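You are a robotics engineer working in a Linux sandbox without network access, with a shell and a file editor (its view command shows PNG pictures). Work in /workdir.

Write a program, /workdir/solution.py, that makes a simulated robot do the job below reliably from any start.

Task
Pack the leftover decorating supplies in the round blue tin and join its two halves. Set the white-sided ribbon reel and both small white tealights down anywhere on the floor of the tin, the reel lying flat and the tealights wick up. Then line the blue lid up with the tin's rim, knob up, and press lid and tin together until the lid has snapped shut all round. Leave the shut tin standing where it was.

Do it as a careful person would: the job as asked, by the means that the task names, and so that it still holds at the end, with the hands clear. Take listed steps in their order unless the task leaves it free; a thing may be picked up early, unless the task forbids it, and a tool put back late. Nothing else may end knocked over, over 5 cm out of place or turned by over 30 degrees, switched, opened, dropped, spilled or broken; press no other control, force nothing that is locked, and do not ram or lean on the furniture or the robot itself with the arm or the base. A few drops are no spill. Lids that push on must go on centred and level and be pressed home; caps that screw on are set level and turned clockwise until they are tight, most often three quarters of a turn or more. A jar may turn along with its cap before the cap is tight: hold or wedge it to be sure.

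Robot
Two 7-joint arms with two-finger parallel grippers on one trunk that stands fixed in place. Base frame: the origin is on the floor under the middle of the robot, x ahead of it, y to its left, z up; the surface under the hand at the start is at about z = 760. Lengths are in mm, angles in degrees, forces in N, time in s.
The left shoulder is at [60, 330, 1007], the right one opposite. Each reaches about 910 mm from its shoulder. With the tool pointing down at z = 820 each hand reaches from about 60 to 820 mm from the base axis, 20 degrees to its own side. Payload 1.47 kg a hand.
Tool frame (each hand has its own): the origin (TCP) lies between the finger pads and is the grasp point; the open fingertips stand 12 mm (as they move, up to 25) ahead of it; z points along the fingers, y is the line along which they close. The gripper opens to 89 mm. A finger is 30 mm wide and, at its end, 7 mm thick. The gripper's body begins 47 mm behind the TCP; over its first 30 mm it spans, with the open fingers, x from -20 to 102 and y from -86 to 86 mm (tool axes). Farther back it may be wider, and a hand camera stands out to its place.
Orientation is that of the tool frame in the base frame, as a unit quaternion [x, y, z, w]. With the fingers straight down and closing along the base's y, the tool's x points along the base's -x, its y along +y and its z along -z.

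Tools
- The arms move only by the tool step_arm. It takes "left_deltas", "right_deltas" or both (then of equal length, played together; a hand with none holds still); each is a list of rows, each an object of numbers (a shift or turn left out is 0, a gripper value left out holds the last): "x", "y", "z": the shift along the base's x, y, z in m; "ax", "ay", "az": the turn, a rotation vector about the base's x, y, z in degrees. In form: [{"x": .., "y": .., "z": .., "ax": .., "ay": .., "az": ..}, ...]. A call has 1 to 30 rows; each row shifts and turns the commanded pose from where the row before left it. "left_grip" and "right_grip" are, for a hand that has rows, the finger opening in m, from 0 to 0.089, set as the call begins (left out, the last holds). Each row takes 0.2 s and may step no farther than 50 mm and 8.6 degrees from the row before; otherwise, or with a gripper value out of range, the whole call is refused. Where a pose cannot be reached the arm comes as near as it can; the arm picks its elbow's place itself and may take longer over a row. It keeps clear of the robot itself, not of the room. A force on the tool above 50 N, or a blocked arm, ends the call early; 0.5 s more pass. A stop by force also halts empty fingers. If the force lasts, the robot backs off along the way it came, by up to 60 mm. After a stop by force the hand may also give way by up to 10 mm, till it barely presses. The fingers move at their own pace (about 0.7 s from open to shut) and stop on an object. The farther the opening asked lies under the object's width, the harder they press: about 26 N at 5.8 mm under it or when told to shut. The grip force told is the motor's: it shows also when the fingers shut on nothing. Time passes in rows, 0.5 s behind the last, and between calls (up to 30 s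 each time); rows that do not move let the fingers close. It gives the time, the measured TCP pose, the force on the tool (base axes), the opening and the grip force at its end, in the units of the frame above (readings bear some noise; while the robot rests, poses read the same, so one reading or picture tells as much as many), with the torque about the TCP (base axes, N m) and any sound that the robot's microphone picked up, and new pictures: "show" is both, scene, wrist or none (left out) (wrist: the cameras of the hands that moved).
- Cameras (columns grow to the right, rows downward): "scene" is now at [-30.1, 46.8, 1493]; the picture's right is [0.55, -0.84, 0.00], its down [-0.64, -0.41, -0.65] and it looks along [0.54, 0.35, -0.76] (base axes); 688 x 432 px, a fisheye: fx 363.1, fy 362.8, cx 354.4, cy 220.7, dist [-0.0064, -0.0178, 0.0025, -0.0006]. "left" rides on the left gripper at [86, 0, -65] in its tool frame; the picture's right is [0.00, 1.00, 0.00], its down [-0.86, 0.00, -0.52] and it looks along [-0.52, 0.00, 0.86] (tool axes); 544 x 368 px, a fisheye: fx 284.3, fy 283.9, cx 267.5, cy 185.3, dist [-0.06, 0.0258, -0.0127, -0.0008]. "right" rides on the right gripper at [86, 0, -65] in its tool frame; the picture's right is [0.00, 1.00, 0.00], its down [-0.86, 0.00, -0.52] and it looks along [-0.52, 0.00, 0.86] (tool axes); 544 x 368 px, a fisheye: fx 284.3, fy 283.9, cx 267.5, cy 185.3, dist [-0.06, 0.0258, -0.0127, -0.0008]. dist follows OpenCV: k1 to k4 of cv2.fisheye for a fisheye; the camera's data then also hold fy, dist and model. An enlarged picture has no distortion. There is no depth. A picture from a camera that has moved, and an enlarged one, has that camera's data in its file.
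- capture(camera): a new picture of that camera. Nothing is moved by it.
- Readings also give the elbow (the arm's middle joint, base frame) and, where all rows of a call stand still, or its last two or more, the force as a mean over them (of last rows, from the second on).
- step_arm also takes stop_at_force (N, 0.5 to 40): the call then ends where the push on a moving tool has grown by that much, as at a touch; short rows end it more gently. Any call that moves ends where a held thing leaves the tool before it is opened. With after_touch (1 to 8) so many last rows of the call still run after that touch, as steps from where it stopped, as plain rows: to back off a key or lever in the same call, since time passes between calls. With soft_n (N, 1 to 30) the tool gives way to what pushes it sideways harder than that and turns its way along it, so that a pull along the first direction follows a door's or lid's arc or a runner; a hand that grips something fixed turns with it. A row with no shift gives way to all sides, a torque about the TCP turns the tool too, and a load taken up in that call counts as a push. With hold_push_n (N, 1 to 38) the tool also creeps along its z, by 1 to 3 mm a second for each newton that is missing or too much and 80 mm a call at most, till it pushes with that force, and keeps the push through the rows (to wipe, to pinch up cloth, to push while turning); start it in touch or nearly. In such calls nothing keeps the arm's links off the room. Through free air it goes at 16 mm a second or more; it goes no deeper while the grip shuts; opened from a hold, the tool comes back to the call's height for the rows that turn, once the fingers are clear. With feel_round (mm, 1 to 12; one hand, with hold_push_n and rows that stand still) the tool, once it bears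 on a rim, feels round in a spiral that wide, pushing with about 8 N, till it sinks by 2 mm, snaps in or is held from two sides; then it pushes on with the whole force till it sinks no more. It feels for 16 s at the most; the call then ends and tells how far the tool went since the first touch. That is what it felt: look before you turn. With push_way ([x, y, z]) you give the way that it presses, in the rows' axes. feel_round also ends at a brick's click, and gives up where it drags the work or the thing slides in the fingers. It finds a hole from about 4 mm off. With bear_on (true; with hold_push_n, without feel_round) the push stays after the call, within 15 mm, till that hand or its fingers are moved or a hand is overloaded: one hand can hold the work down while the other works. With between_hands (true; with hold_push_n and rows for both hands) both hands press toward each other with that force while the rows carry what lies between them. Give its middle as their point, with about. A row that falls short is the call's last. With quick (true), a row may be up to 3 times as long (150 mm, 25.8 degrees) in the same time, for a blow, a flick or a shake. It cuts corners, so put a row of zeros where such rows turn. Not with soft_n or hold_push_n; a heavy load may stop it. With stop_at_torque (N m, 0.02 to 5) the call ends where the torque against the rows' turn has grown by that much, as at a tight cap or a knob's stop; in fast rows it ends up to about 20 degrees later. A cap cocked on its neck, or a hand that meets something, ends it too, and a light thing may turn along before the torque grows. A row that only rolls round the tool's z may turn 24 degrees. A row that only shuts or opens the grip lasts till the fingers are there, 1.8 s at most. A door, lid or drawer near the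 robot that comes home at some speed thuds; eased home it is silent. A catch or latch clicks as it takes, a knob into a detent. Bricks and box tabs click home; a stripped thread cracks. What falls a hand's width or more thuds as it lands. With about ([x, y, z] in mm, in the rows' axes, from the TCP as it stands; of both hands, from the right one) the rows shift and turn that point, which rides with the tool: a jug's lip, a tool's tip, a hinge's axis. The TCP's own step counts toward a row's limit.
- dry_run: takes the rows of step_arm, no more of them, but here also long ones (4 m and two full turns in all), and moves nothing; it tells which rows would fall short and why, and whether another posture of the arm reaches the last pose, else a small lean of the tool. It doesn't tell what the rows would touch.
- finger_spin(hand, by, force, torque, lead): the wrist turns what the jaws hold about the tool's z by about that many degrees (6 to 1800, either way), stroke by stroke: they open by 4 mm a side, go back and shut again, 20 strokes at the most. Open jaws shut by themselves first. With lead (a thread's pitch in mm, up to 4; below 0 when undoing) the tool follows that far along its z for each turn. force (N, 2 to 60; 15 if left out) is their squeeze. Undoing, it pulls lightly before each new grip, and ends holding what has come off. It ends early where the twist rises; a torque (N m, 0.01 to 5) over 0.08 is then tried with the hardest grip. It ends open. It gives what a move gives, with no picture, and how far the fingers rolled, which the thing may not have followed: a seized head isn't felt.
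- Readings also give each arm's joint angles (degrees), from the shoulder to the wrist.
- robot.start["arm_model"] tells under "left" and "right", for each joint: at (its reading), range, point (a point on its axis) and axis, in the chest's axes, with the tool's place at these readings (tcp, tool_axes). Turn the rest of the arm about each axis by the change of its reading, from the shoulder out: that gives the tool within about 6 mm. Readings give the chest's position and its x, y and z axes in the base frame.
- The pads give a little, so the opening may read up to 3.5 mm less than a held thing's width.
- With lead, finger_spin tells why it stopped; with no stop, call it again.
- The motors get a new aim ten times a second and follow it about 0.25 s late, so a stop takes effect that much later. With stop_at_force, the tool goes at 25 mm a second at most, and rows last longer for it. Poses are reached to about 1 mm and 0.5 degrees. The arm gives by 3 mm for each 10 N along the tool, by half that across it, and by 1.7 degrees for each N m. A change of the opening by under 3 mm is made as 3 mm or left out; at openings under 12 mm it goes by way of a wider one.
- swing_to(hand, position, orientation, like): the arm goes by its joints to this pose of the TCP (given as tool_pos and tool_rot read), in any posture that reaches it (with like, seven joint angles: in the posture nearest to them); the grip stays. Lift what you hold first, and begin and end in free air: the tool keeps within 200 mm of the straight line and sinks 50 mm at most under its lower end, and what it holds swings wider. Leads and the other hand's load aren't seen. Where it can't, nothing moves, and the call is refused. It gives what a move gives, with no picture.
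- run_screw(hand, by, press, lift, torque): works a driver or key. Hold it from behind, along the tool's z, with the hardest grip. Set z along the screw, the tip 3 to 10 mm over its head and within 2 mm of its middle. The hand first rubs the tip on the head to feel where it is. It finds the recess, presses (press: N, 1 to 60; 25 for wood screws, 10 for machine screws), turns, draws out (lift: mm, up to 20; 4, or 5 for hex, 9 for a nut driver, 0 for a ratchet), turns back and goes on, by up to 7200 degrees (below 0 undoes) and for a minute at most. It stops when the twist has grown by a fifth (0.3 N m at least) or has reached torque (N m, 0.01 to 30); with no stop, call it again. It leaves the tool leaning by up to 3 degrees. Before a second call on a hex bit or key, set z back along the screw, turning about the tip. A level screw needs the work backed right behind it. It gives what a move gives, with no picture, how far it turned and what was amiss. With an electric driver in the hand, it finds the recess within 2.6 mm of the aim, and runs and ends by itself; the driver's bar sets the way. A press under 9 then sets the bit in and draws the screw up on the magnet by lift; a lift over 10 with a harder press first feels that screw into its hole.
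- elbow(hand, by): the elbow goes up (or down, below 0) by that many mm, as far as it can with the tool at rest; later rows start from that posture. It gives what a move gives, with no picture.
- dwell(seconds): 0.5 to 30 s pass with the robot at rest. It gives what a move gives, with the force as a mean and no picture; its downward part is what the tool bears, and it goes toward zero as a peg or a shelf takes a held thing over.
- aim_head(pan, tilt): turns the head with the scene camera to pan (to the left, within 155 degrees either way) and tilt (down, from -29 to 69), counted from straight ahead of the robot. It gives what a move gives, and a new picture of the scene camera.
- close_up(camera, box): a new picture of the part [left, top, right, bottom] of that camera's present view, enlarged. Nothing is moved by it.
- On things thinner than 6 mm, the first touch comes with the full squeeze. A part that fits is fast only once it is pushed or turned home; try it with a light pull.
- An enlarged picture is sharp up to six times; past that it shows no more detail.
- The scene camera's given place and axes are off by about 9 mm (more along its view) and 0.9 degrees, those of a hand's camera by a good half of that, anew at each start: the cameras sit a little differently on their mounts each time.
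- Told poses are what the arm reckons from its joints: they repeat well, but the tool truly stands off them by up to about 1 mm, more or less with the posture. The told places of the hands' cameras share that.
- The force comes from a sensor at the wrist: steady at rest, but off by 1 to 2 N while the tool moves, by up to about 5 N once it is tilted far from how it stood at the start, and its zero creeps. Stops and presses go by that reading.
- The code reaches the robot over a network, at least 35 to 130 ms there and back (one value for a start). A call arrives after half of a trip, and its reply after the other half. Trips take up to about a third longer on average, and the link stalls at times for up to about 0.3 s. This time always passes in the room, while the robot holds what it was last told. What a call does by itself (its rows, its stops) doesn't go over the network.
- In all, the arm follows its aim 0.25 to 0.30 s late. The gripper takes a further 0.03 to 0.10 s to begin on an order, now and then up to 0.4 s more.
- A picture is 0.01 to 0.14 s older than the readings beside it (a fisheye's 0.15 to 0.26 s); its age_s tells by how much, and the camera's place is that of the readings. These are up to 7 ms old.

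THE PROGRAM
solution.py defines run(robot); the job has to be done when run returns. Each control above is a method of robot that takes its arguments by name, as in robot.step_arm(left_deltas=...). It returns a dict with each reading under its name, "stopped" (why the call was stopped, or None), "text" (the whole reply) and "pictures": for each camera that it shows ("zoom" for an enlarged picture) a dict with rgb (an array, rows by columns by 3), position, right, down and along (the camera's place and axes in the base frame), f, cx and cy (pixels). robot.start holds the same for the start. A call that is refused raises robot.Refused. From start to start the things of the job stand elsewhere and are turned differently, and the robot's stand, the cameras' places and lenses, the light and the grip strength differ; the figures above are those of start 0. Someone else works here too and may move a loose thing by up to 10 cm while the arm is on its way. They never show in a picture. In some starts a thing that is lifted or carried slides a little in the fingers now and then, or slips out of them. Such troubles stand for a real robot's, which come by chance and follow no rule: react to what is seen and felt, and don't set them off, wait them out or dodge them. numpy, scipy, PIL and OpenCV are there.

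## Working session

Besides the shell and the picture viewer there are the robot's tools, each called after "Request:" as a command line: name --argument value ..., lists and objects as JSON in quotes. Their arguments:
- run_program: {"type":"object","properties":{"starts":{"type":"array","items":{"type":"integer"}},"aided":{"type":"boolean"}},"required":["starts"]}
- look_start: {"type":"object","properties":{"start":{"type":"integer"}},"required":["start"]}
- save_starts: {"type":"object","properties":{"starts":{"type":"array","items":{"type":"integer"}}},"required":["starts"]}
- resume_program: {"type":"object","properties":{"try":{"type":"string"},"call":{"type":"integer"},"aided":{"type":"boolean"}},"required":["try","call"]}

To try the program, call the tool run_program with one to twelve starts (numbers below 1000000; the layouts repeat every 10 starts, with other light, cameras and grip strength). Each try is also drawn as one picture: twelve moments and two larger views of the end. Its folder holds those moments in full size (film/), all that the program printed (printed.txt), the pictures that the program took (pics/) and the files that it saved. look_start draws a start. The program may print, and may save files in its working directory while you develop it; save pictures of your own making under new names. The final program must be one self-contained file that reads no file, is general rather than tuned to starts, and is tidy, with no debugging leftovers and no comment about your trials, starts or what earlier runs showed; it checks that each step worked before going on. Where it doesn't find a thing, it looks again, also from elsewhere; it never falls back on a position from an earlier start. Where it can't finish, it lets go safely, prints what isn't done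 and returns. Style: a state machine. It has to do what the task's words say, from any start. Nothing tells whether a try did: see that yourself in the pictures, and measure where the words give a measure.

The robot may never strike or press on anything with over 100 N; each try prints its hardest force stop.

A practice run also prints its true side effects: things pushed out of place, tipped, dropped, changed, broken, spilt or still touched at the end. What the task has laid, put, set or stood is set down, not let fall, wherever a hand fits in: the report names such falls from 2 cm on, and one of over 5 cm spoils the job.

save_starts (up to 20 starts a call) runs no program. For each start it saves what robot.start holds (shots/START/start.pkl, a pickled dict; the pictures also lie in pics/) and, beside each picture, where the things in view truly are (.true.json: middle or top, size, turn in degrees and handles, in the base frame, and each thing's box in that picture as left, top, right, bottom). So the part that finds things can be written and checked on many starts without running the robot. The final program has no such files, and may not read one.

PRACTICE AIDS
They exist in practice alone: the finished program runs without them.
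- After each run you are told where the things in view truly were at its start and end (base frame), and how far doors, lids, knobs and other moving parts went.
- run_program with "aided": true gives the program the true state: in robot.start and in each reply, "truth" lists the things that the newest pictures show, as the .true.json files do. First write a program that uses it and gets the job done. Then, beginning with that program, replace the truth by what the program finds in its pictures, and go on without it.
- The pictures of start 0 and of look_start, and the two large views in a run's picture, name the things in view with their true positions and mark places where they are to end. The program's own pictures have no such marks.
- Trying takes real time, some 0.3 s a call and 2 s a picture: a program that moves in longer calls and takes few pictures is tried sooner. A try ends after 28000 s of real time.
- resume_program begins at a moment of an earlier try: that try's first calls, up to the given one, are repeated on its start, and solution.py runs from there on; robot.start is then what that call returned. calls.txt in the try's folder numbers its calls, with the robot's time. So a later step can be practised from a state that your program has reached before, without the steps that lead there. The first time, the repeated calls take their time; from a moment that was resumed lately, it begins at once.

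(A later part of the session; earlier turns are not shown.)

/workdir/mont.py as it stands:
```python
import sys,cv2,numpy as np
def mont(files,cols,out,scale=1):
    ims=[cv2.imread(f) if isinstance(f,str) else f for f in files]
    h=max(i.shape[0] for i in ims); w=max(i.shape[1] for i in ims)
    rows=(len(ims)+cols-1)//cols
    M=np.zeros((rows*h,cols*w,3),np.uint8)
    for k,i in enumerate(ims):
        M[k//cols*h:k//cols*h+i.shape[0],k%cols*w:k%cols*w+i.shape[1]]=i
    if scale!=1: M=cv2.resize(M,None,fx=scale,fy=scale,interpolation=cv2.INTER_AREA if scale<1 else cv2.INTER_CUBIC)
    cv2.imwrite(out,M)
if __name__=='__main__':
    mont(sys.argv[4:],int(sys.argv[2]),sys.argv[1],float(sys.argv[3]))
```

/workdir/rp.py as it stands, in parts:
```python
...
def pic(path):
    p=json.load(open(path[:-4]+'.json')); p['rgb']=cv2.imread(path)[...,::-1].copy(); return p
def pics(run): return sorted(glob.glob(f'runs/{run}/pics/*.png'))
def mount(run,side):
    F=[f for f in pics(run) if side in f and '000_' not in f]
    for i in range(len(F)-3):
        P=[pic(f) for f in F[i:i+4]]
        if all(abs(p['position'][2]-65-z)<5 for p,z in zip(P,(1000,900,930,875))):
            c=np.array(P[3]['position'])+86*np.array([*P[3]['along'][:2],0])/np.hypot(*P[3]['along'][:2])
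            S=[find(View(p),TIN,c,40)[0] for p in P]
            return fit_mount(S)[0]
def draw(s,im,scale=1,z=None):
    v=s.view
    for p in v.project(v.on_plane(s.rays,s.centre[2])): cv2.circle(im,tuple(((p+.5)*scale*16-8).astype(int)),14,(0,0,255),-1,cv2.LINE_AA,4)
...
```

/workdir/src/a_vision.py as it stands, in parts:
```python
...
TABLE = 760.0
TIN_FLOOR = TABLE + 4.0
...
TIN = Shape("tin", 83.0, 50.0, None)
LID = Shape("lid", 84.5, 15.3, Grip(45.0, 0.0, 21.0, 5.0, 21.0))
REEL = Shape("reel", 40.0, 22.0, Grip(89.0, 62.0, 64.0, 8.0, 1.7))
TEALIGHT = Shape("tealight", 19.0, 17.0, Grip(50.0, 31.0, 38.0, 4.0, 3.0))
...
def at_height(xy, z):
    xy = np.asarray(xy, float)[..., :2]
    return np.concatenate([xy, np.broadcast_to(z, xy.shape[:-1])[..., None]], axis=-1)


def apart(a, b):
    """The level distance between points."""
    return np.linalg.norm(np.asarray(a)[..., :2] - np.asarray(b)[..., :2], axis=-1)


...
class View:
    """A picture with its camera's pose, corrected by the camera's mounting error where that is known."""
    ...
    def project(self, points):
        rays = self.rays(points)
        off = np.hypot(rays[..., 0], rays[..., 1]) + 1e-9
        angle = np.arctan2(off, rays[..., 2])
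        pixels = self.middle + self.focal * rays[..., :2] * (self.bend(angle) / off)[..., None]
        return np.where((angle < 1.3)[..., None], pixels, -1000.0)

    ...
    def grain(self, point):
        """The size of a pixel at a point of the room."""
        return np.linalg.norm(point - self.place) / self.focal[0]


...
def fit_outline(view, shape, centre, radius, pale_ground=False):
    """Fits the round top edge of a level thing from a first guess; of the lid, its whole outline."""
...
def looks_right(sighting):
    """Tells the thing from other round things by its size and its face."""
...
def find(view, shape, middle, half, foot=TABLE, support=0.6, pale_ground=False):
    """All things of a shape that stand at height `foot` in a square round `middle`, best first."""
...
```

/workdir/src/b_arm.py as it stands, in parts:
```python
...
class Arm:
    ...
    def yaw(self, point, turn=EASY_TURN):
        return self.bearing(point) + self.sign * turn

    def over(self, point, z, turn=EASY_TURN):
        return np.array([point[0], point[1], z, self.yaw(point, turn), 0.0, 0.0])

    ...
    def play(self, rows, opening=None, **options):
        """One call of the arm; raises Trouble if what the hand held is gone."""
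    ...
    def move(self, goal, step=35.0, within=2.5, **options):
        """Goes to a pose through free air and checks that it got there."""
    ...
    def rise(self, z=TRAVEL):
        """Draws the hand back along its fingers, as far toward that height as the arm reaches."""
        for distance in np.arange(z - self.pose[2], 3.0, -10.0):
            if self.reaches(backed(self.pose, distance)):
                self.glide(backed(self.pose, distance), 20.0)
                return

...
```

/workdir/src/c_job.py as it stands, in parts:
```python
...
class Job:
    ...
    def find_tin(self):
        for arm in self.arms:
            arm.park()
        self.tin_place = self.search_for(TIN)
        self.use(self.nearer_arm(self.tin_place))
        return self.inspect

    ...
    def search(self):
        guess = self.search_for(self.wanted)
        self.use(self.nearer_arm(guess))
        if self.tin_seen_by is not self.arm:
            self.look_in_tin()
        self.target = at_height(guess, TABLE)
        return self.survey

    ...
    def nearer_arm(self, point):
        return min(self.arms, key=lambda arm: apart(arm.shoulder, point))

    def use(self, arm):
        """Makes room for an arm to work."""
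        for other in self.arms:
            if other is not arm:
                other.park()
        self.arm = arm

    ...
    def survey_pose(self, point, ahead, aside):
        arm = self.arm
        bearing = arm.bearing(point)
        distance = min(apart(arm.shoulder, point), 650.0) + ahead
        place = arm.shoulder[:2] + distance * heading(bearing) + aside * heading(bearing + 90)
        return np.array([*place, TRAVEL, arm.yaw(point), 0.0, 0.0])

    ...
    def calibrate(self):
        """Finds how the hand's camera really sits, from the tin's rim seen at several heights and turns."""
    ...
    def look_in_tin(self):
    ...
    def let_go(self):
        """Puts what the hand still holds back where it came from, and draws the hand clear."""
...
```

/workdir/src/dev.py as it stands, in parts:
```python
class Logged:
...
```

```bash
cd /workdir && for s in 4 5 10 11 12 13 14 15 16 17 18 19; do grep "look<check" runs/016_start$s/log.txt | sed 's/.*||//' ; done; grep -B5 -A8 "STOP the held" runs/016_start16/log.txt | cut -c1-200; grep -B4 -A3 "look<line_up" runs/016_start13/log.txt | head -9| cut -c1-200; grep -n "look<sight_tin<look_in" runs/016_start13/log.txt | cut -c1-200;  ls runs/016_start13/pics | grep png | sed -n 18,32p | tr '\n' ' '
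```

```text
 reel[589, 18, 775] ight[526, 3, 772] ight[531, 61, 772]  tin[562, 23, 785] lid[562, 23, 813]
 reel[422, -9, 775] ight[489, -10, 772] ight[463, -63, 772]  tin[447, -18, 785] lid[447, -18, 813]
 reel[521, 56, 775] ight[458, 39, 772] ight[461, 100, 772]  tin[494, 59, 785] lid[494, 59, 813]
 reel[481, 91, 775] ight[419, 74, 772] ight[430, 141, 772]  tin[455, 95, 785] lid[455, 95, 813]
 reel[520, 89, 775] ight[461, 121, 772] ight[449, 58, 772]  tin[493, 94, 785] lid[493, 94, 813]
 reel[514, -13, 775] ight[580, 2, 772] ight[566, -52, 772]  tin[538, -21, 785] lid[538, -21, 813]
 reel[536, 26, 775] ight[595, -4, 772] ight[595, 49, 772]  tin[562, 23, 785] lid[562, 23, 813]
 reel[422, -9, 775] ight[490, -11, 772] ight[464, -63, 772]  tin[448, -18, 785] lid[448, -18, 813]
 reel[435, -9, 775] ight[502, -12, 772] ight[470, -72, 772]  tin[461, -19, 785] lid[461, -19, 813]
 reel[481, 30, 775] ight[547, 34, 772] ight[543, -21, 772]  tin[507, 20, 785] lid[507, 20, 813]
 reel[459, 18, 775] ight[525, 24, 772] ight[501, -36, 772]  tin[484, 9, 785] lid[484, 9, 813]
 reel[388, -7, 775] ight[453, -13, 772] ight[401, -72, 772]  tin[410, -20, 785] lid[410, -20, 813]
136 225.6 look<pick<_run_code r [508.5, -239.3, 844.5] F[-0.1, -0.1, -0.1] w44.3 g0.1 || reel[436, -8, 775] ight[503, -11, 772] ight[472, -71, 772]  tin[462, -18, 785] lid[510, -240, 777]
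137 226.4 move<pick r [509.5, -240.3, 843.6] F[-0.1, 0.0, -0.2] w44.3 g0.0
138 230.8 feel<pick r [509.8, -240.4, 805.6] F[-0.1, -0.4, -0.5] w44.3 g0.1
139 232.4 set_fingers<grasp<pick r [509.9, -240.3, 805.8] F[0.0, 0.0, -0.3] w20.9 g27.7
140 233.4 grasp<pick<_run_code r [509.9, -240.3, 805.8] F[0.0, 0.0, -0.4] w20.9 g27.8
141 234.8 rise<carry_over<line_up r [509.3, -240.7, 866.4] F[0.0, -0.2, -0.4] w0.0 g22.9 STOP the held thing left the tool; 
142 236.2 rise<carry_over<line_up
143 237.9 set_fingers<let_go<recover r [509.4, -240.7, 866.3] F[0.1, -0.3, -0.1] w45.4 g0.0
144 239.4 rise<let_go<recover r [509.9, -240.9, 930.7] F[0.0, -0.1, -0.2] w45.7 g0.0
145 241.4 move<sight_tin<look_in_tin r [461.5, -17.8, 874.0] F[-0.3, 0.3, -0.4] w88.9 g0.1
146 242.2 look<sight_tin<look_in_tin r [460.8, -18.5, 874.1] F[0.1, -0.4, -0.3] w88.9 g0.1 || reel[436, -8, 775] ight[503, -11, 772] ight[472, -71, 772]  tin[462, -18, 785] lid[509, -242, 777]
147 None sees_wick<look_in_tin<inspect || reel[436, -8, 775] ight[503, -11, 772] ight[472, -71, 772]  tin[462, -18, 785] lid[509, -242, 777]
148 None sees_wick<look_in_tin<inspect || reel[436, -8, 775] ight[503, -11, 772] ight[472, -71, 772]  tin[462, -18, 785] lid[509, -242, 777]
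149 243.6 rise<park<lookouts r [461.3, -18.5, 929.9] F[0.0, -0.3, -0.1] w88.9 g0.0
198 337.8 move<carry_over<line_up r [539.8, -19.2, 870.4] F[0.2, -0.4, -0.8] w20.0 g27.9
199 338.5 move<carry_over<line_up r [539.0, -17.7, 868.4] F[-0.2, -0.5, -0.7] w20.0 g28.3
200 339.3 move<carry_over<line_up r [540.2, -18.7, 869.4] F[0.5, -0.6, -1.0] w20.0 g27.5
201 340.1 move<line_up r [539.3, -18.6, 867.1] F[0.2, -0.4, -0.9] w20.0 g27.6
202 340.9 look<line_up<_run_code r [539.3, -18.7, 867.0] F[0.4, -0.6, -1.1] w20.0 g27.6 || reel[515, -11, 775] ight[581, 3, 772] ight[567, -51, 772]  tin[540, -20, 785] lid[540, -18, 836]T5
203 344.0 move<let_go<recover r [509.2, -237.8, 868.8] F[0.3, -0.2, -1.1] w20.0 g28.4
204 347.3 feel<let_go<recover r [509.4, -238.4, 816.3] F[0.2, -0.4, -0.9] w20.0 g27.9
205 348.5 feel<let_go<recover r [509.3, -238.4, 814.4] F[0.4, 0.0, 0.3] w20.0 g28.0 STOP the force on the tool changed 
--
13:13 26.5 look<sight_tin<look_in_tin r [539.5, -19.0, 874.6] F[0.1, 0.1, -0.4] w88.8 g0.2 || reel[402, 129, 771] ight[601, 122, 768] ight[682, -61, 768]  tin[540, -20, 785] lid[510, -240, 777]
26:26 51.8 look<sight_tin<look_in_tin l [540.9, -25.9, 875.2] F[-0.2, 0.0, 0.3] w88.8 g0.0 || reel[402, 129, 771] ight[601, 122, 768] ight[682, -61, 768]  tin[540, -20, 785] lid[510, -240, 777]
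55:55 104.4 look<sight_tin<look_in_tin l [539.4, -19.9, 874.5] F[-0.2, 0.0, 0.0] w88.4 g0.0 || reel[515, -11, 775] ight[601, 122, 768] ight[682, -61, 768]  tin[540, -20, 785] lid[510, -240, 777]
91:91 167.7 look<sight_tin<look_in_tin r [539.2, -19.0, 874.6] F[0.2, -0.2, -0.2] w88.8 g0.1 || reel[515, -11, 775] ight[601, 122, 768] ight[682, -61, 768]  tin[540, -20, 785] lid[510, -240, 777]
135:135 239.7 look<sight_tin<look_in_tin r [539.7, -18.1, 875.6] F[0.2, -0.1, 0.2] w88.8 g0.1 || reel[515, -11, 775] ight[601, 122, 768] ight[567, -51, 772]  tin[540, -20, 785] lid[510, -240, 777]
141:141 249.6 look<sight_tin<look_in_tin l [540.2, -19.7, 873.8] F[0.0, 0.0, -0.1] w88.4 g0.0 || reel[515, -11, 775] ight[601, 122, 768] ight[567, -51, 772]  tin[540, -20, 785] lid[510, -240, 777]
169:169 292.3 look<sight_tin<look_in_tin l [539.4, -20.0, 875.2] F[0.1, -0.2, 0.0] w88.8 g0.1 || reel[515, -11, 775] ight[581, 3, 772] ight[567, -51, 772]  tin[540, -20, 785] lid[510, -240, 777]
176:176 303.9 look<sight_tin<look_in_tin r [541.1, -19.9, 875.6] F[0.0, -0.4, 0.2] w88.8 g0.1 || reel[515, -11, 775] ight[581, 3, 772] ight[567, -51, 772]  tin[540, -20, 785] lid[510, -240, 777]
210:210 355.6 look<sight_tin<look_in_tin r [540.1, -18.6, 874.8] F[0.3, -0.6, 0.1] w88.8 g0.1 || reel[515, -11, 775] ight[581, 3, 772] ight[567, -51, 772]  tin[540, -20, 785] lid[510, -238, 777]
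039_left.png 041_left.png 044_left.png 048_left.png 060_left.png 068_left.png 072_scene.png 073_scene.png 074_scene.png 076_left.png 080_right.png 083_left.png 087_right.png 091_left.png 095_right.png 
```

```bash
cd /workdir && cat > ev6.py <<'E'
# in-tin detection over all aided dev runs, against the logged truth
from rp import *
import re,sys,pickle
def cases(first='014'):
    out=[]
    for run in sorted(os.listdir('runs')):
        if run[:3]<first or run=='015_start4' or not os.path.exists(f'runs/{run}/log.txt'): continue
        L=[l for l in open(f'runs/{run}/log.txt') if re.search(r' look<',l) and '||' in l]
        F=[f for f in pics(run) if ('left' in f or 'right' in f) and '000_' not in f]
        if len(L)!=len(F): print('skip',run,len(L),len(F)); continue
        M={}
        for l,f in zip(L,F):
            side='left' if 'left' in f else 'right'
            if 'calibrate' in l: continue
            if side not in M:
                try: M[side]=mount(run,side)
                except Exception: M[side]=None
            if M[side] is None: continue
            T=[(n,np.array(eval(c),float),int(t or 0)) for n,c,t in re.findall(r'(\w+)(\[[^\]]*\])(?:T(\d+))?',l.split('||')[1])]
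            out.append((run,f,l.split()[2],M[side],T))
    return out
if __name__=='__main__':
    C=cases(); pickle.dump(C,open('cases.pkl','wb')); print(len(C))
E
python ev6.py
cat > ev7.py <<'E'
from rp import *
import pickle
C=pickle.load(open('cases.pkl','rb'))
true={REEL:[],TEALIGHT:[]}; false={REEL:[],TEALIGHT:[]}; bad=[]
for run,f,who,m,T in C:
    if 'look_in_tin' not in who: continue
    v=View(pic(f),m); tin=[c for n,c,t in T if n=='tin'][0]
    for shape,nm in ((REEL,'reel'),(TEALIGHT,'ight')):
        free=TIN.radius-shape.radius+2
        S=[s for s in find(v,shape,tin,free,TIN_FLOOR,support=.4,pale_ground=True) if apart(s.centre,tin)<free]
        want=[c for n,c,t in T if n==nm and apart(c,tin)<80]
        for c in want:
            h=[s for s in S if apart(s.centre,c)<4]
            true[shape].append(h[0].support if h else 0)
            if not h or h[0].support<.66:
                s=fit_outline(v,shape,at_height(c,TIN_FLOOR+shape.height),shape.radius,True)
                print('weak',f,nm,h and h[0].support,s and (s.centre.round(1),round(s.radius,1),round(s.support,2),looks_right(s))); bad.append(f)
        for s in S:
            if all(apart(s.centre,c)>=4 for c in want): false[shape].append((round(s.support,2),f[5:]))
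for s in true: print(s.name,len(true[s]),np.percentile(true[s],[0,5,25,50]).round(2),sorted(false[s])[-6:])
if bad: mont([cv2.imread(f)[:,100:470] for f in bad[:12]],4,'v/a.png',1)
E
python ev7.py
```

```text
798
weak runs/016_start13/pics/068_left.png reel 0.5 (array([513.4, -10.1, 786. ]), np.float64(40.0), np.float64(0.49), np.True_)
reel 95 [0.5  0.77 0.96 0.97] [(np.float64(0.49), '016_start14/pics/161_right.png'), (np.float64(0.51), '016_start4/pics/129_left.png'), (np.float64(0.53), '016_start5/pics/123_left.png'), (np.float64(0.54), '014_start1/pics/092_left.png'), (np.float64(0.54), '016_start5/pics/158_left.png'), (np.float64(0.57), '016_start5/pics/158_left.png')]
tealight 104 [0.85 0.9  0.94 0.97] [(np.float64(0.61), '016_start19/pics/067_left.png'), (np.float64(0.61), '016_start4/pics/129_left.png'), (np.float64(0.61), '016_start5/pics/123_left.png'), (np.float64(0.61), '016_start5/pics/158_left.png'), (np.float64(0.62), '016_start4/pics/091_left.png'), (np.float64(0.71), '016_start5/pics/067_left.png')]
```

```bash
cd /workdir && python - <<'E'
from rp import *
import pickle
C={c[1]:c for c in pickle.load(open('cases.pkl','rb'))}
ims=[]
for f in ('runs/016_start13/pics/068_left.png','runs/016_start5/pics/067_left.png'):
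    run,f,who,m,T=C[f]; p=pic(f); v=View(p,m); tin=[c for n,c,t in T if n=='tin'][0]
    im=cv2.resize(p['rgb'][...,::-1],None,fx=2.5,fy=2.5,interpolation=cv2.INTER_CUBIC)
    for sh in (REEL,TEALIGHT):
      for s in find(v,sh,tin,60,TIN_FLOOR,support=.45 if sh is REEL else .6,pale_ground=True): draw(s,im,2.5)
    ims.append(im[50:750,300:1100])
mont(ims,2,'v/a.png',1)
E
```

```text
(no output)
```

View /workdir/v/a.png

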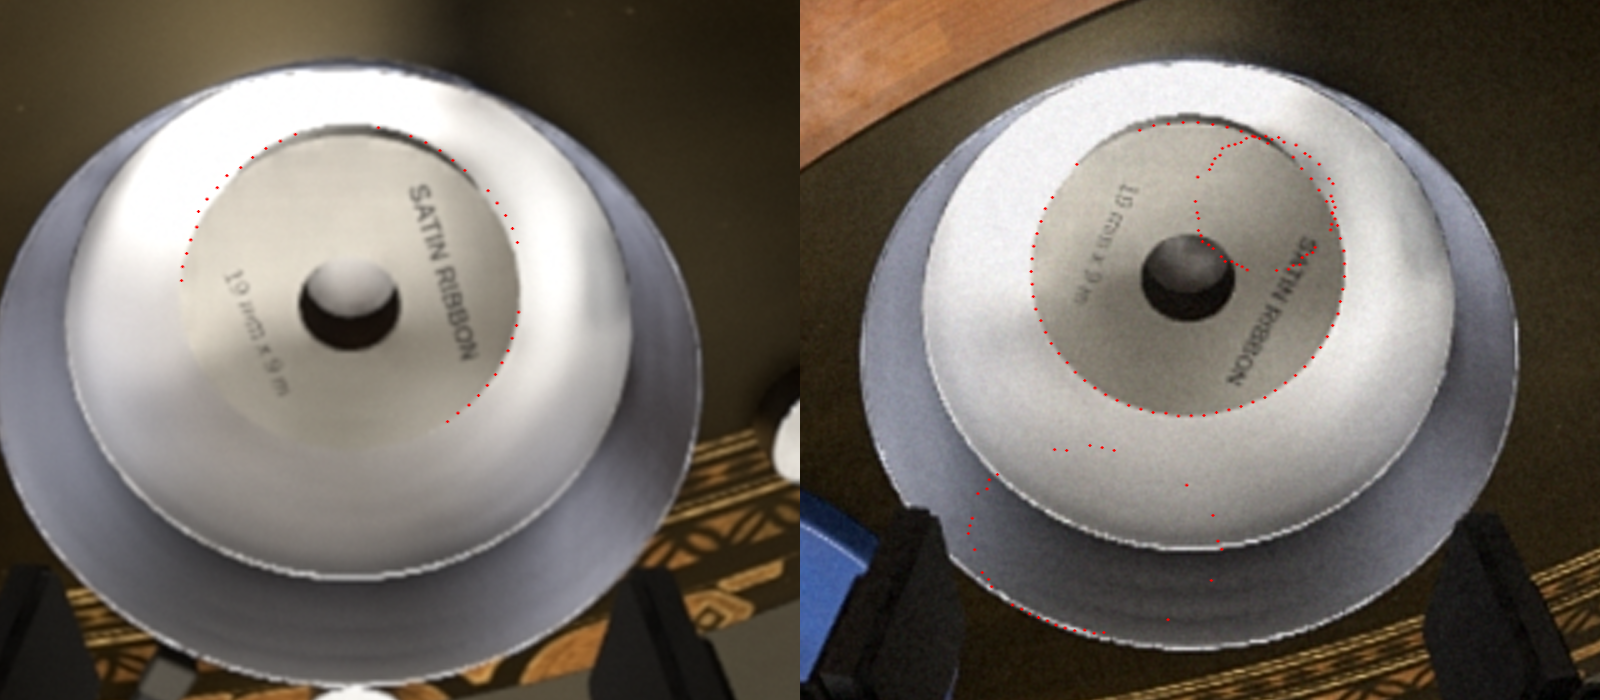

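```bash
cd /workdir && cat > src/drop.py <<'E'


class Dropper(Job):
    """Practice harness: lets each thing go near the rim and takes pictures of the result."""
    def run(self):
        import pickle
        rng = np.random.default_rng(int(self.robot.start['pictures']['scene']['rgb'].sum()))
        self.find_tin(); self.look_in_tin()
        data = []
        truth = self.robot.aim_head(pan=0.0, tilt=52.0)['truth']
        todo = [(s, np.array(t['centre'], float)) for s, n in ((REEL, 'ribbon reel'), (TEALIGHT, 'tealight'), (LID, 'lid')) for t in truth if t['name'] == n and 'centre' in t]
        for shape, guess in todo:
            try:
                self.wanted = shape
                self.use(self.nearer_arm(guess)); arm = self.arm
                if arm.mount is None:
                    self.calibrate()
                self.target = at_height(guess, TABLE)
                st = self.survey
                for _ in range(6):
                    st = st()
                    if arm.held: break
                arm.rise(self.taken_at[2] + 63)
                way = (self.tin_place - self.target)[:2]; way /= np.linalg.norm(way)
                d = {REEL: rng.uniform(50, 120), TEALIGHT: rng.uniform(35, 105), LID: rng.uniform(0, 165)}[shape]
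                at = self.tin_place[:2] - way * (d + 5)
                pose = arm.pose.copy(); pose[:2] = at; pose[3] = arm.yaw(at)
                arm.move(pose, 20.0)
                arm.held = None
                arm.play([dict(x=float(way[0] * .012), y=float(way[1] * .012))] * 2 + [{}] * 4, 89.0)
                arm.rise(); self.robot.dwell(seconds=2)
                L = arm.play([{}], show='wrist')
                T = [t for t in L['truth'] if t['name'] in ('ribbon reel', 'tealight', 'lid', 'craft tin') and 'centre' in t]
                name = {REEL: 'ribbon reel'}.get(shape, shape.name)
                me = min((t for t in T if t['name'] == name), key=lambda t: apart(t['centre'], at), default=None)
                print(shape.name, 'd', round(d), me and (me['centre'], 'r', round(apart(me['centre'], self.tin_place)), 'tilt', me.get('tilt')))
                P = []
                for ahead, aside in ((-60.0, 0.0), (-20.0, 45.0), (20.0, 0.0), (-20.0, -45.0)):
                    arm.move(self.survey_pose(at, ahead, aside)); P.append(arm.play([{}], show='wrist')['pictures'][arm.side])
                for turn in (20.0, 105.0, 190.0):
                    arm.move(arm.over(at, 910.0, turn)); L = arm.play([{}], show='wrist'); P.append(L['pictures'][arm.side])
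                data.append(dict(shape=shape.name, at=at, mount=arm.mount, pics=[dict(p) for p in P], truth=L['truth'], me=me, tin=self.tin_place))
                pickle.dump(data, open('drops.pkl', 'wb'))
            except (Trouble, self.robot.Refused) as e:
                print('trouble', e); self.let_go()


def run(robot):
    Dropper(Logged(robot)).run()
E
cat > build.sh <<'E'
cat src/a_vision.py src/b_arm.py src/c_job.py > solution.py
[ -n "$1" ] && cat src/dev.py >> solution.py
[ -n "$2" ] && cat src/$2.py >> solution.py
python -c "import solution" && wc -l solution.py
E
cp -r src src_v1; sh build.sh dev drop
```

```text
897 solution.py
```

Request:
run_program --starts '[20,21,22,23,24,25,26,27]' --aided true

```text
start 20: the program ran to its end; ended at 307 s after 186 calls; force stops 0; side effects: tealight tipped; tealight was dropped, not set down; tealight was dropped, not set down; ribbon reel was let fall 3 cm into its place; tealight was let fall 6 cm into its place; tealight was let fall 6 cm into its place; picture: runs/017_start20/film.png
truly, at the start (base frame, mm): ribbon reel middle [361.0, 430.0, 771.0], turned 94.0 degrees; craft tin top [495.0, 60.0, 764.0], turned -82.0 degrees; tealight middle [534.0, 462.0, 768.0], turned -170.0 degrees; tealight middle [598.0, -88.0, 768.0], turned -87.0 degrees; craft tin middle [495.0, 60.0, 785.0], turned -82.0 degrees; lid middle [460.0, -140.0, 777.0], turned -90.0 degrees; tripod leg middle [621.0, -59.0, 786.0], turned to -0.0 degrees (shut 0.0, open 62.0); table tripod middle [664.0, -116.0, 827.0], turned 8.0 degrees; tripod leg middle [637.0, -182.0, 786.0], turned to -0.0 degrees (shut 0.0, open 62.0); tripod leg middle [736.0, -106.0, 786.0], turned to -0.0 degrees (shut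 0.0, open 62.0); tall vase middle [794.0, 97.0, 873.0], turned -90.0 degrees
truly, at the end (base frame, mm): ribbon reel middle [454.0, 155.0, 798.0], turned 30.0 degrees; craft tin top [495.0, 60.0, 764.0], turned -82.0 degrees; tealight middle [468.0, 60.0, 772.0], turned 153.0 degrees; tealight middle [522.0, -44.0, 768.0], turned -96.0 degrees; craft tin middle [495.0, 60.0, 785.0], turned -82.0 degrees; lid middle [467.0, -103.0, 801.0], turned -85.0 degrees; tripod leg middle [621.0, -59.0, 786.0], turned to -0.0 degrees (shut 0.0, open 62.0); table tripod middle [664.0, -116.0, 827.0], turned 8.0 degrees; tripod leg middle [637.0, -182.0, 786.0], turned to -0.0 degrees (shut 0.0, open 62.0); tall vase middle [794.0, 97.0, 873.0], turned -90.0 degrees; polishing cloth middle [678.0, 483.0, 761.0], its own corners [[571.0, 580.0, 761.0], [579.0, 382.0, 761.0], [778.0, 390.0, 761.0], [770.0, 587.0, 761.0]], 100% lying open
truly, parts that move: tripod leg turns from 0 (shut) to 62 (open) degrees: -0 at the start, -0 to -0 on the way, -0 at the end; tripod leg turns from 0 (shut) to 62 (open) degrees: -0 at the start, -0 to -0 on the way, -0 at the end; tripod leg turns from 0 (shut) to 62 (open) degrees: -0 at the start, -0 to -0 on the way, -0 at the end; tripod leg turns from 0 (shut) to 62 (open) degrees: -0 at the start, -0 to -0 on the way, -0 at the end
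took the reel at [360. 430.]
reel d 108 ([455.0, 155.0, 798.0], 'r', 103, 'tilt', 56)
took the tealight at [533. 461.]
tealight d 67 ([468.0, 60.0, 772.0], 'r', 27, 'tilt', 180)
the tealight has been moved
took the tealight at [ 600. -144.]
tealight d 102 ([522.0, -44.0, 768.0], 'r', 104, 'tilt', 0)
took the lid at [ 459. -141.]
lid d 157 ([467.0, -103.0, 801.0], 'r', 162, 'tilt', 17)

start 21: the program ran to its end; ended at 273 s after 154 calls; force stops 0; side effects: tealight tipped; tealight was dropped, not set down; tealight was let fall 6 cm into its place; picture: runs/017_start21/film.png
truly, at the start (base frame, mm): ribbon reel middle [332.0, 281.0, 771.0], turned -90.0 degrees; craft tin top [456.0, 97.0, 764.0], turned 1.0 degrees; tealight middle [516.0, 331.0, 768.0], turned -102.0 degrees; tealight middle [585.0, -82.0, 768.0], turned 106.0 degrees; craft tin middle [456.0, 97.0, 785.0], turned 1.0 degrees; lid middle [460.0, -140.0, 777.0], turned -90.0 degrees; tripod leg middle [621.0, -59.0, 786.0], turned to -0.0 degrees (shut 0.0, open 62.0); table tripod middle [664.0, -116.0, 827.0], turned 8.0 degrees; tripod leg middle [637.0, -182.0, 786.0], turned to -0.0 degrees (shut 0.0, open 62.0); tripod leg middle [736.0, -106.0, 786.0], turned to -0.0 degrees (shut 0.0, open 62.0); tall vase middle [794.0, 97.0, 873.0], turned -90.0 degrees
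truly, at the end (base frame, mm): ribbon reel middle [401.0, 198.0, 799.0], turned 24.0 degrees; craft tin top [456.0, 97.0, 764.0], turned 1.0 degrees; tealight middle [475.0, 322.0, 768.0], turned -100.0 degrees; tealight middle [447.0, 112.0, 772.0], turned 144.0 degrees; craft tin middle [456.0, 97.0, 785.0], turned 1.0 degrees; lid middle [457.0, 5.0, 808.0], turned -66.0 degrees; tripod leg middle [621.0, -59.0, 786.0], turned to -0.0 degrees (shut 0.0, open 62.0); table tripod middle [664.0, -116.0, 827.0], turned 8.0 degrees; tripod leg middle [637.0, -182.0, 786.0], turned to -0.0 degrees (shut 0.0, open 62.0); tripod leg middle [736.0, -106.0, 786.0], turned to -0.0 degrees (shut 0.0, open 62.0); tall vase middle [794.0, 97.0, 873.0], turned -90.0 degrees; medium vase middle [829.0, 188.0, 856.0], turned -90.0 degrees; polishing cloth middle [678.0, 483.0, 761.0], its own corners [[571.0, 580.0, 761.0], [579.0, 382.0, 761.0], [778.0, 390.0, 761.0], [770.0, 587.0, 761.0]], 100% lying open
truly, parts that move: tripod leg turns from 0 (shut) to 62 (open) degrees: -0 at the start, -0 to -0 on the way, -0 at the end; tripod leg turns from 0 (shut) to 62 (open) degrees: -0 at the start, -0 to -0 on the way, -0 at the end; tripod leg turns from 0 (shut) to 62 (open) degrees: -0 at the start, -0 to -0 on the way, -0 at the end; tripod leg turns from 0 (shut) to 62 (open) degrees: -0 at the start, -0 to -0 on the way, -0 at the end
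took the reel at [331. 281.]
reel d 89 ([401.0, 198.0, 799.0], 'r', 115, 'tilt', 90)
took the tealight at [515. 331.]
trouble the tealight slipped out of the fingers
took the tealight at [583. -82.]
tealight d 67 ([447.0, 112.0, 772.0], 'r', 17, 'tilt', 180)
took the lid at [ 459. -140.]
lid d 46 ([457.0, 5.0, 808.0], 'r', 91, 'tilt', 22)

start 22: the program ran to its end; ended at 286 s after 172 calls; force stops 0; side effects: tealight tipped; tealight on the floor; tealight was dropped, not set down; tealight was let fall 4 cm into its place; picture: runs/017_start22/film.png
truly, at the start (base frame, mm): ribbon reel middle [539.0, 423.0, 771.0], turned -90.0 degrees; craft tin top [494.0, 95.0, 764.0], turned -111.0 degrees; tealight middle [456.0, 243.0, 768.0], turned 81.0 degrees; tealight middle [649.0, -117.0, 768.0], turned -101.0 degrees; craft tin middle [494.0, 95.0, 785.0], turned -111.0 degrees; lid middle [510.0, -140.0, 777.0], turned -90.0 degrees; tripod leg middle [671.0, -59.0, 786.0], turned to -0.0 degrees (shut 0.0, open 62.0); table tripod middle [714.0, -116.0, 827.0], turned 8.0 degrees; tripod leg middle [687.0, -182.0, 786.0], turned to -0.0 degrees (shut 0.0, open 62.0); polishing cloth middle [728.0, 483.0, 761.0], its own corners [[621.0, 580.0, 761.0], [629.0, 382.0, 761.0], [828.0, 390.0, 761.0], [820.0, 587.0, 761.0]], 100% lying open; tripod leg middle [786.0, -106.0, 786.0], turned to -0.0 degrees (shut 0.0, open 62.0); medium vase middle [879.0, 188.0, 856.0], turned -90.0 degrees; tall vase middle [844.0, 97.0, 873.0], turned -90.0 degrees
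truly, at the end (base frame, mm): ribbon reel middle [513.0, 206.0, 794.0], turned -177.0 degrees; craft tin top [494.0, 92.0, 764.0], turned -112.0 degrees; craft tin middle [494.0, 92.0, 785.0], turned -112.0 degrees; lid middle [497.0, 82.0, 822.0], turned -70.0 degrees; tripod leg middle [671.0, -59.0, 786.0], turned to -0.0 degrees (shut 0.0, open 62.0); table tripod middle [714.0, -116.0, 827.0], turned 8.0 degrees; tripod leg middle [687.0, -182.0, 786.0], turned to -0.0 degrees (shut 0.0, open 62.0); tall vase middle [844.0, 97.0, 873.0], turned -90.0 degrees; tripod leg middle [786.0, -106.0, 786.0], turned to -0.0 degrees (shut 0.0, open 62.0); medium vase middle [879.0, 188.0, 856.0], turned -90.0 degrees
truly, parts that move: tripod leg turns from 0 (shut) to 62 (open) degrees: -0 at the start, -0 to -0 on the way, -0 at the end; tripod leg turns from 0 (shut) to 62 (open) degrees: -0 at the start, -0 to -0 on the way, -0 at the end; tripod leg turns from 0 (shut) to 62 (open) degrees: -0 at the start, -0 to -0 on the way, -0 at the end; tripod leg turns from 0 (shut) to 62 (open) degrees: -0 at the start, -0 to -0 on the way, -0 at the end
took the reel at [539. 423.]
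reel d 103 ([506.0, 204.0, 796.0], 'r', 109, 'tilt', 46)
took the tealight at [455. 243.]
tealight d 83 ([696.0, 439.0, 8.0], 'r', 398, 'tilt', 0)
took the tealight at [ 649. -116.]
tealight d 58 ([526.0, 57.0, 772.0], 'r', 46, 'tilt', 180)
took the lid at [ 510. -139.]
lid d 2 ([497.0, 82.0, 822.0], 'r', 10, 'tilt', 8)

start 23: the program ran to its end; ended at 306 s after 188 calls; force stops 0; side effects: tealight tipped; tealight tipped; tealight was dropped, not set down; tealight was let fall 5 cm into its place; picture: runs/017_start23/film.png
truly, at the start (base frame, mm): ribbon reel middle [402.0, 129.0, 771.0], turned 175.0 degrees; craft tin top [540.0, -20.0, 764.0], turned -90.0 degrees; tealight middle [601.0, 122.0, 768.0], turned -94.0 degrees; tealight middle [682.0, -61.0, 768.0], turned -7.0 degrees; craft tin middle [540.0, -20.0, 785.0], turned -90.0 degrees; lid middle [510.0, -240.0, 777.0], turned -90.0 degrees; tripod leg middle [671.0, -159.0, 786.0], turned to -0.0 degrees (shut 0.0, open 62.0); table tripod middle [714.0, -216.0, 827.0], turned 8.0 degrees; tripod leg middle [687.0, -282.0, 786.0], turned to -0.0 degrees (shut 0.0, open 62.0); tripod leg middle [786.0, -206.0, 786.0], turned to -0.0 degrees (shut 0.0, open 62.0)
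truly, at the end (base frame, mm): ribbon reel middle [516.0, 25.0, 800.0], turned 170.0 degrees; craft tin top [538.0, -19.0, 764.0], turned -91.0 degrees; tealight middle [582.0, 103.0, 768.0], turned 80.0 degrees; tealight middle [640.0, -21.0, 770.0], turned -154.0 degrees; craft tin middle [538.0, -19.0, 785.0], turned -91.0 degrees; lid middle [554.0, -110.0, 808.0], turned -88.0 degrees; tripod leg middle [671.0, -159.0, 786.0], turned to -0.0 degrees (shut 0.0, open 62.0); table tripod middle [714.0, -216.0, 827.0], turned 8.0 degrees; tripod leg middle [687.0, -282.0, 786.0], turned to -0.0 degrees (shut 0.0, open 62.0); tall vase middle [844.0, -3.0, 873.0], turned -90.0 degrees; tripod leg middle [786.0, -206.0, 786.0], turned to -0.0 degrees (shut 0.0, open 62.0); medium vase middle [879.0, 88.0, 856.0], turned -90.0 degrees
truly, parts that move: tripod leg turns from 0 (shut) to 62 (open) degrees: -0 at the start, -0 to -0 on the way, -0 at the end; tripod leg turns from 0 (shut) to 62 (open) degrees: -0 at the start, -0 to -0 on the way, -0 at the end; tripod leg turns from 0 (shut) to 62 (open) degrees: -0 at the start, -0 to -0 on the way, -0 at the end; tripod leg turns from 0 (shut) to 62 (open) degrees: -0 at the start, -0 to -0 on the way, -0 at the end
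took the reel at [401. 128.]
reel d 67 ([505.0, 17.0, 803.0], 'r', 47, 'tilt', 55)
took the tealight at [600. 121.]
tealight d 75 ([582.0, 103.0, 768.0], 'r', 126, 'tilt', 180)
the tealight has been moved
took the tealight at [650. -25.]
tealight d 90 ([641.0, -21.0, 771.0], 'r', 102, 'tilt', 174)
took the lid at [ 508. -240.]
lid d 19 ([554.0, -110.0, 808.0], 'r', 96, 'tilt', 22)

start 24: the program ran to its end; ended at 277 s after 164 calls; force stops 0; side effects: tealight was dropped, not set down; tealight was let fall 6 cm into its place; picture: runs/017_start24/film.png
truly, at the start (base frame, mm): ribbon reel middle [441.0, 322.0, 771.0], turned 176.0 degrees; craft tin top [563.0, 24.0, 764.0], turned 63.0 degrees; tealight middle [600.0, 249.0, 768.0], turned 177.0 degrees; tealight middle [728.0, 36.0, 768.0], turned -86.0 degrees; craft tin middle [563.0, 24.0, 785.0], turned 63.0 degrees; lid middle [560.0, -190.0, 777.0], turned -90.0 degrees; tripod leg middle [721.0, -109.0, 786.0], turned to -0.0 degrees (shut 0.0, open 62.0); table tripod middle [764.0, -166.0, 827.0], turned 8.0 degrees; tripod leg middle [737.0, -232.0, 786.0], turned to -0.0 degrees (shut 0.0, open 62.0)
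truly, at the end (base frame, mm): ribbon reel middle [521.0, 129.0, 799.0], turned -165.0 degrees; craft tin top [563.0, 24.0, 764.0], turned 63.0 degrees; tealight middle [571.0, 81.0, 772.0], turned 162.0 degrees; tealight middle [729.0, 35.0, 768.0], turned -85.0 degrees; craft tin middle [563.0, 24.0, 785.0], turned 63.0 degrees; lid middle [563.0, -14.0, 822.0], turned -73.0 degrees; tripod leg middle [721.0, -109.0, 786.0], turned to -0.0 degrees (shut 0.0, open 62.0); table tripod middle [764.0, -166.0, 827.0], turned 8.0 degrees; tripod leg middle [737.0, -232.0, 786.0], turned to -0.0 degrees (shut 0.0, open 62.0); tripod leg middle [836.0, -156.0, 786.0], turned to -0.0 degrees (shut 0.0, open 62.0); tall vase middle [894.0, 47.0, 873.0], turned -90.0 degrees; medium vase middle [929.0, 138.0, 856.0], turned -90.0 degrees
truly, parts that move: tripod leg turns from 0 (shut) to 62 (open) degrees: -0 at the start, -0 to -0 on the way, -0 at the end; tripod leg turns from 0 (shut) to 62 (open) degrees: -0 at the start, -0 to -0 on the way, -0 at the end; tripod leg turns from 0 (shut) to 62 (open) degrees: -0 at the start, -0 to -0 on the way, -0 at the end; tripod leg turns from 0 (shut) to 62 (open) degrees: -0 at the start, -0 to -0 on the way, -0 at the end
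took the reel at [441. 322.]
reel d 90 ([521.0, 129.0, 799.0], 'r', 113, 'tilt', 90)
took the tealight at [599. 249.]
tealight d 51 ([571.0, 81.0, 772.0], 'r', 57, 'tilt', 0)
took the tealight at [727.  37.]
trouble the left arm does not reach [657.  32. 852.]
took the lid at [ 561. -190.]
lid d 24 ([563.0, -14.0, 822.0], 'r', 33, 'tilt', 12)

start 25: the program ran to its end; ended at 280 s after 172 calls; force stops 0; side effects: tealight tipped; tealight was dropped, not set down; tealight was dropped, not set down; ribbon reel was let fall 2 cm into its place; tealight was let fall 6 cm into its place; tealight was let fall 5 cm into its place; picture: runs/017_start25/film.png
truly, at the start (base frame, mm): ribbon reel middle [496.0, 182.0, 771.0], turned 92.0 degrees; craft tin top [449.0, -17.0, 764.0], turned 37.0 degrees; tealight middle [372.0, 259.0, 768.0], turned 13.0 degrees; tealight middle [636.0, 69.0, 768.0], turned -10.0 degrees; craft tin middle [449.0, -17.0, 785.0], turned 37.0 degrees; lid middle [510.0, -240.0, 777.0], turned -90.0 degrees; tripod leg middle [671.0, -159.0, 786.0], turned to -0.0 degrees (shut 0.0, open 62.0); table tripod middle [714.0, -216.0, 827.0], turned 8.0 degrees; tripod leg middle [687.0, -282.0, 786.0], turned to -0.0 degrees (shut 0.0, open 62.0); tripod leg middle [786.0, -206.0, 786.0], turned to -0.0 degrees (shut 0.0, open 62.0)
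truly, at the end (base frame, mm): ribbon reel middle [477.0, 91.0, 795.0], turned -49.0 degrees; craft tin top [449.0, -17.0, 764.0], turned 37.0 degrees; tealight middle [439.0, 23.0, 772.0], turned -5.0 degrees; tealight middle [441.0, -21.0, 772.0], turned -107.0 degrees; craft tin middle [449.0, -17.0, 785.0], turned 37.0 degrees; lid middle [480.0, -128.0, 805.0], turned -77.0 degrees; tripod leg middle [671.0, -159.0, 786.0], turned to -0.0 degrees (shut 0.0, open 62.0); table tripod middle [714.0, -216.0, 827.0], turned 8.0 degrees; tripod leg middle [687.0, -282.0, 786.0], turned to -0.0 degrees (shut 0.0, open 62.0); tall vase middle [844.0, -3.0, 873.0], turned -90.0 degrees
truly, parts that move: tripod leg turns from 0 (shut) to 62 (open) degrees: -0 at the start, -0 to -0 on the way, -0 at the end; tripod leg turns from 0 (shut) to 62 (open) degrees: -0 at the start, -0 to -0 on the way, -0 at the end; tripod leg turns from 0 (shut) to 62 (open) degrees: -0 at the start, -0 to -0 on the way, -0 at the end; tripod leg turns from 0 (shut) to 62 (open) degrees: -0 at the start, -0 to -0 on the way, -0 at the end
took the reel at [495. 181.]
reel d 102 ([477.0, 91.0, 795.0], 'r', 112, 'tilt', 45)
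took the tealight at [370. 258.]
tealight d 43 ([439.0, 23.0, 772.0], 'r', 41, 'tilt', 0)
took the tealight at [634.  69.]
tealight d 66 ([439.0, 23.0, 772.0], 'r', 41, 'tilt', 0)
took the lid at [ 510. -240.]
lid d 125 ([480.0, -128.0, 805.0], 'r', 121, 'tilt', 20)

start 26: the program ran to its end; ended at 276 s after 174 calls; force stops 0; side effects: tealight was dropped, not set down; tealight was dropped, not set down; ribbon reel was let fall 4 cm into its place; tealight was let fall 6 cm into its place; tealight was let fall 5 cm into its place; picture: runs/017_start26/film.png
truly, at the start (base frame, mm): ribbon reel middle [466.0, 245.0, 771.0], turned -90.0 degrees; craft tin top [462.0, -18.0, 764.0], turned 36.0 degrees; tealight middle [571.0, 232.0, 768.0], turned -15.0 degrees; tealight middle [645.0, -249.0, 768.0], turned -164.0 degrees; craft tin middle [462.0, -18.0, 785.0], turned 36.0 degrees; lid middle [510.0, -240.0, 777.0], turned -90.0 degrees; tripod leg middle [671.0, -159.0, 786.0], turned to -0.0 degrees (shut 0.0, open 62.0); table tripod middle [714.0, -216.0, 827.0], turned 8.0 degrees; tripod leg middle [687.0, -282.0, 786.0], turned to -0.0 degrees (shut 0.0, open 62.0)
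truly, at the end (base frame, mm): ribbon reel middle [461.0, 96.0, 796.0], turned -127.0 degrees; craft tin top [462.0, -18.0, 764.0], turned 36.0 degrees; tealight middle [487.0, 26.0, 772.0], turned -50.0 degrees; tealight middle [501.0, -61.0, 772.0], turned -143.0 degrees; craft tin middle [462.0, -18.0, 785.0], turned 36.0 degrees; lid middle [498.0, -182.0, 779.0], turned -83.0 degrees; tripod leg middle [671.0, -159.0, 786.0], turned to -0.0 degrees (shut 0.0, open 62.0); table tripod middle [714.0, -216.0, 827.0], turned 8.0 degrees; tripod leg middle [687.0, -282.0, 786.0], turned to -0.0 degrees (shut 0.0, open 62.0); tall vase middle [844.0, -3.0, 873.0], turned -90.0 degrees
truly, parts that move: tripod leg turns from 0 (shut) to 62 (open) degrees: -0 at the start, -0 to -0 on the way, -0 at the end; tripod leg turns from 0 (shut) to 62 (open) degrees: -0 at the start, -0 to -0 on the way, -0 at the end; tripod leg turns from 0 (shut) to 62 (open) degrees: -0 at the start, -0 to -0 on the way, -0 at the end; tripod leg turns from 0 (shut) to 62 (open) degrees: -0 at the start, -0 to -0 on the way, -0 at the end
took the reel at [466. 244.]
reel d 104 ([464.0, 94.0, 796.0], 'r', 114, 'tilt', 47)
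took the tealight at [570. 231.]
tealight d 49 ([487.0, 26.0, 772.0], 'r', 52, 'tilt', 0)
took the tealight at [ 644. -250.]
tealight d 49 ([501.0, -61.0, 772.0], 'r', 55, 'tilt', 0)
took the lid at [ 510. -241.]
lid d 161 ([498.0, -182.0, 779.0], 'r', 165, 'tilt', 1)

start 27: the program ran to its end; ended at 313 s after 191 calls; force stops 0; side effects: tealight tipped; tealight tipped; tealight was let fall 4 cm into its place; picture: runs/017_start27/film.png
truly, at the start (base frame, mm): ribbon reel middle [485.0, 347.0, 771.0], turned -173.0 degrees; craft tin top [508.0, 22.0, 764.0], turned 2.0 degrees; tealight middle [599.0, 220.0, 768.0], turned -88.0 degrees; tealight middle [670.0, -50.0, 768.0], turned -90.0 degrees; craft tin middle [508.0, 22.0, 785.0], turned 2.0 degrees; lid middle [510.0, -190.0, 777.0], turned -90.0 degrees; tripod leg middle [671.0, -109.0, 786.0], turned to -0.0 degrees (shut 0.0, open 62.0); table tripod middle [714.0, -166.0, 827.0], turned 8.0 degrees; tripod leg middle [687.0, -232.0, 786.0], turned to -0.0 degrees (shut 0.0, open 62.0)
truly, at the end (base frame, mm): ribbon reel middle [504.0, 127.0, 797.0], turned 157.0 degrees; craft tin top [508.0, 21.0, 764.0], turned 2.0 degrees; tealight middle [506.0, 193.0, 779.0], turned -172.0 degrees; tealight middle [624.0, -42.0, 768.0], turned 82.0 degrees; craft tin middle [508.0, 21.0, 785.0], turned 2.0 degrees; lid middle [510.0, -72.0, 808.0], turned -79.0 degrees; tripod leg middle [671.0, -109.0, 786.0], turned to -0.0 degrees (shut 0.0, open 62.0); table tripod middle [714.0, -166.0, 827.0], turned 8.0 degrees; tripod leg middle [687.0, -232.0, 786.0], turned to -0.0 degrees (shut 0.0, open 62.0); tripod leg middle [786.0, -156.0, 786.0], turned to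 -0.0 degrees (shut 0.0, open 62.0); tall vase middle [844.0, 47.0, 873.0], turned -90.0 degrees; medium vase middle [879.0, 138.0, 856.0], turned -90.0 degrees
truly, parts that move: tripod leg turns from 0 (shut) to 62 (open) degrees: -0 at the start, -0 to -0 on the way, -0 at the end; tripod leg turns from 0 (shut) to 62 (open) degrees: -0 at the start, -0 to -0 on the way, -0 at the end; tripod leg turns from 0 (shut) to 62 (open) degrees: -0 at the start, -0 to -0 on the way, -0 at the end; tripod leg turns from 0 (shut) to 62 (open) degrees: -0 at the start, -0 to -0 on the way, -0 at the end
took the reel at [485. 347.]
reel d 90 ([506.0, 123.0, 799.0], 'r', 101, 'tilt', 58)
the tealight has been moved
took the tealight at [518. 208.]
tealight d 83 ([506.0, 193.0, 779.0], 'r', 171, 'tilt', 90)
took the tealight at [669. -50.]
tealight d 81 ([624.0, -42.0, 768.0], 'r', 132, 'tilt', 180)
took the lid at [ 511. -189.]
lid d 49 ([510.0, -72.0, 808.0], 'r', 89, 'tilt', 22)
```

```bash
cd /workdir && python - <<'E'
from rp import *
import pickle
D=[]
for s in range(20,28):
    for d in pickle.load(open(f'runs/017_start{s}/drops.pkl','rb')): d['run']=s; D.append(d)
pickle.dump(D,open('drops.pkl','wb'))
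for i,d in enumerate(D): print(i,d['run'],d['shape'],d['me'] and (d['me']['centre'],d['me'].get('tilt')))
print(D[0]['me'])
ims=[]
for i in (0,4,1,13,28):
    d=D[i]
    for p in d['pics']:
        v=View(p,d['mount']); c=np.array(d['me']['centre']); u=v.project(c); h=65/v.grain(c)
        M=np.array([[230/(2*h),0,115-u[0]*230/(2*h)],[0,230/(2*h),115-u[1]*230/(2*h)]])
        ims.append(cv2.warpAffine(p['rgb'][...,::-1].copy(),M,(230,230),flags=cv2.INTER_CUBIC))
mont(ims,7,'v/a.png',1)
E
```

```text
0 20 reel ([455.0, 155.0, 798.0], 56)
1 20 tealight ([468.0, 60.0, 772.0], 180)
2 20 tealight ([522.0, -44.0, 768.0], 0)
3 20 lid ([467.0, -103.0, 801.0], 17)
4 21 reel ([401.0, 198.0, 799.0], 90)
5 21 tealight ([447.0, 112.0, 772.0], 180)
6 21 lid ([457.0, 5.0, 808.0], 22)
7 22 reel ([506.0, 204.0, 796.0], 46)
8 22 tealight ([696.0, 439.0, 8.0], 0)
9 22 tealight ([526.0, 57.0, 772.0], 180)
10 22 lid ([497.0, 82.0, 822.0], 8)
11 23 reel ([505.0, 17.0, 803.0], 55)
12 23 tealight ([582.0, 103.0, 768.0], 180)
13 23 tealight ([641.0, -21.0, 771.0], 174)
14 23 lid ([554.0, -110.0, 808.0], 22)
15 24 reel ([521.0, 129.0, 799.0], 90)
16 24 tealight ([571.0, 81.0, 772.0], 0)
17 24 lid ([563.0, -14.0, 822.0], 12)
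18 25 reel ([477.0, 91.0, 795.0], 45)
19 25 tealight ([439.0, 23.0, 772.0], 0)
20 25 tealight ([439.0, 23.0, 772.0], 0)
21 25 lid ([480.0, -128.0, 805.0], 20)
22 26 reel ([464.0, 94.0, 796.0], 47)
23 26 tealight ([487.0, 26.0, 772.0], 0)
24 26 tealight ([501.0, -61.0, 772.0], 0)
25 26 lid ([498.0, -182.0, 779.0], 1)
26 27 reel ([506.0, 123.0, 799.0], 58)
27 27 tealight ([506.0, 193.0, 779.0], 90)
28 27 tealight ([624.0, -42.0, 768.0], 180)
29 27 lid ([510.0, -72.0, 808.0], 22)
{'name': 'ribbon reel', 'centre': [455.0, 155.0, 798.0], 'size': [80.0, 80.0, 22.0], 'yaw': 32.0, 'tilt': 56, 'foot_top_z': [751.0, 845.0]}
```

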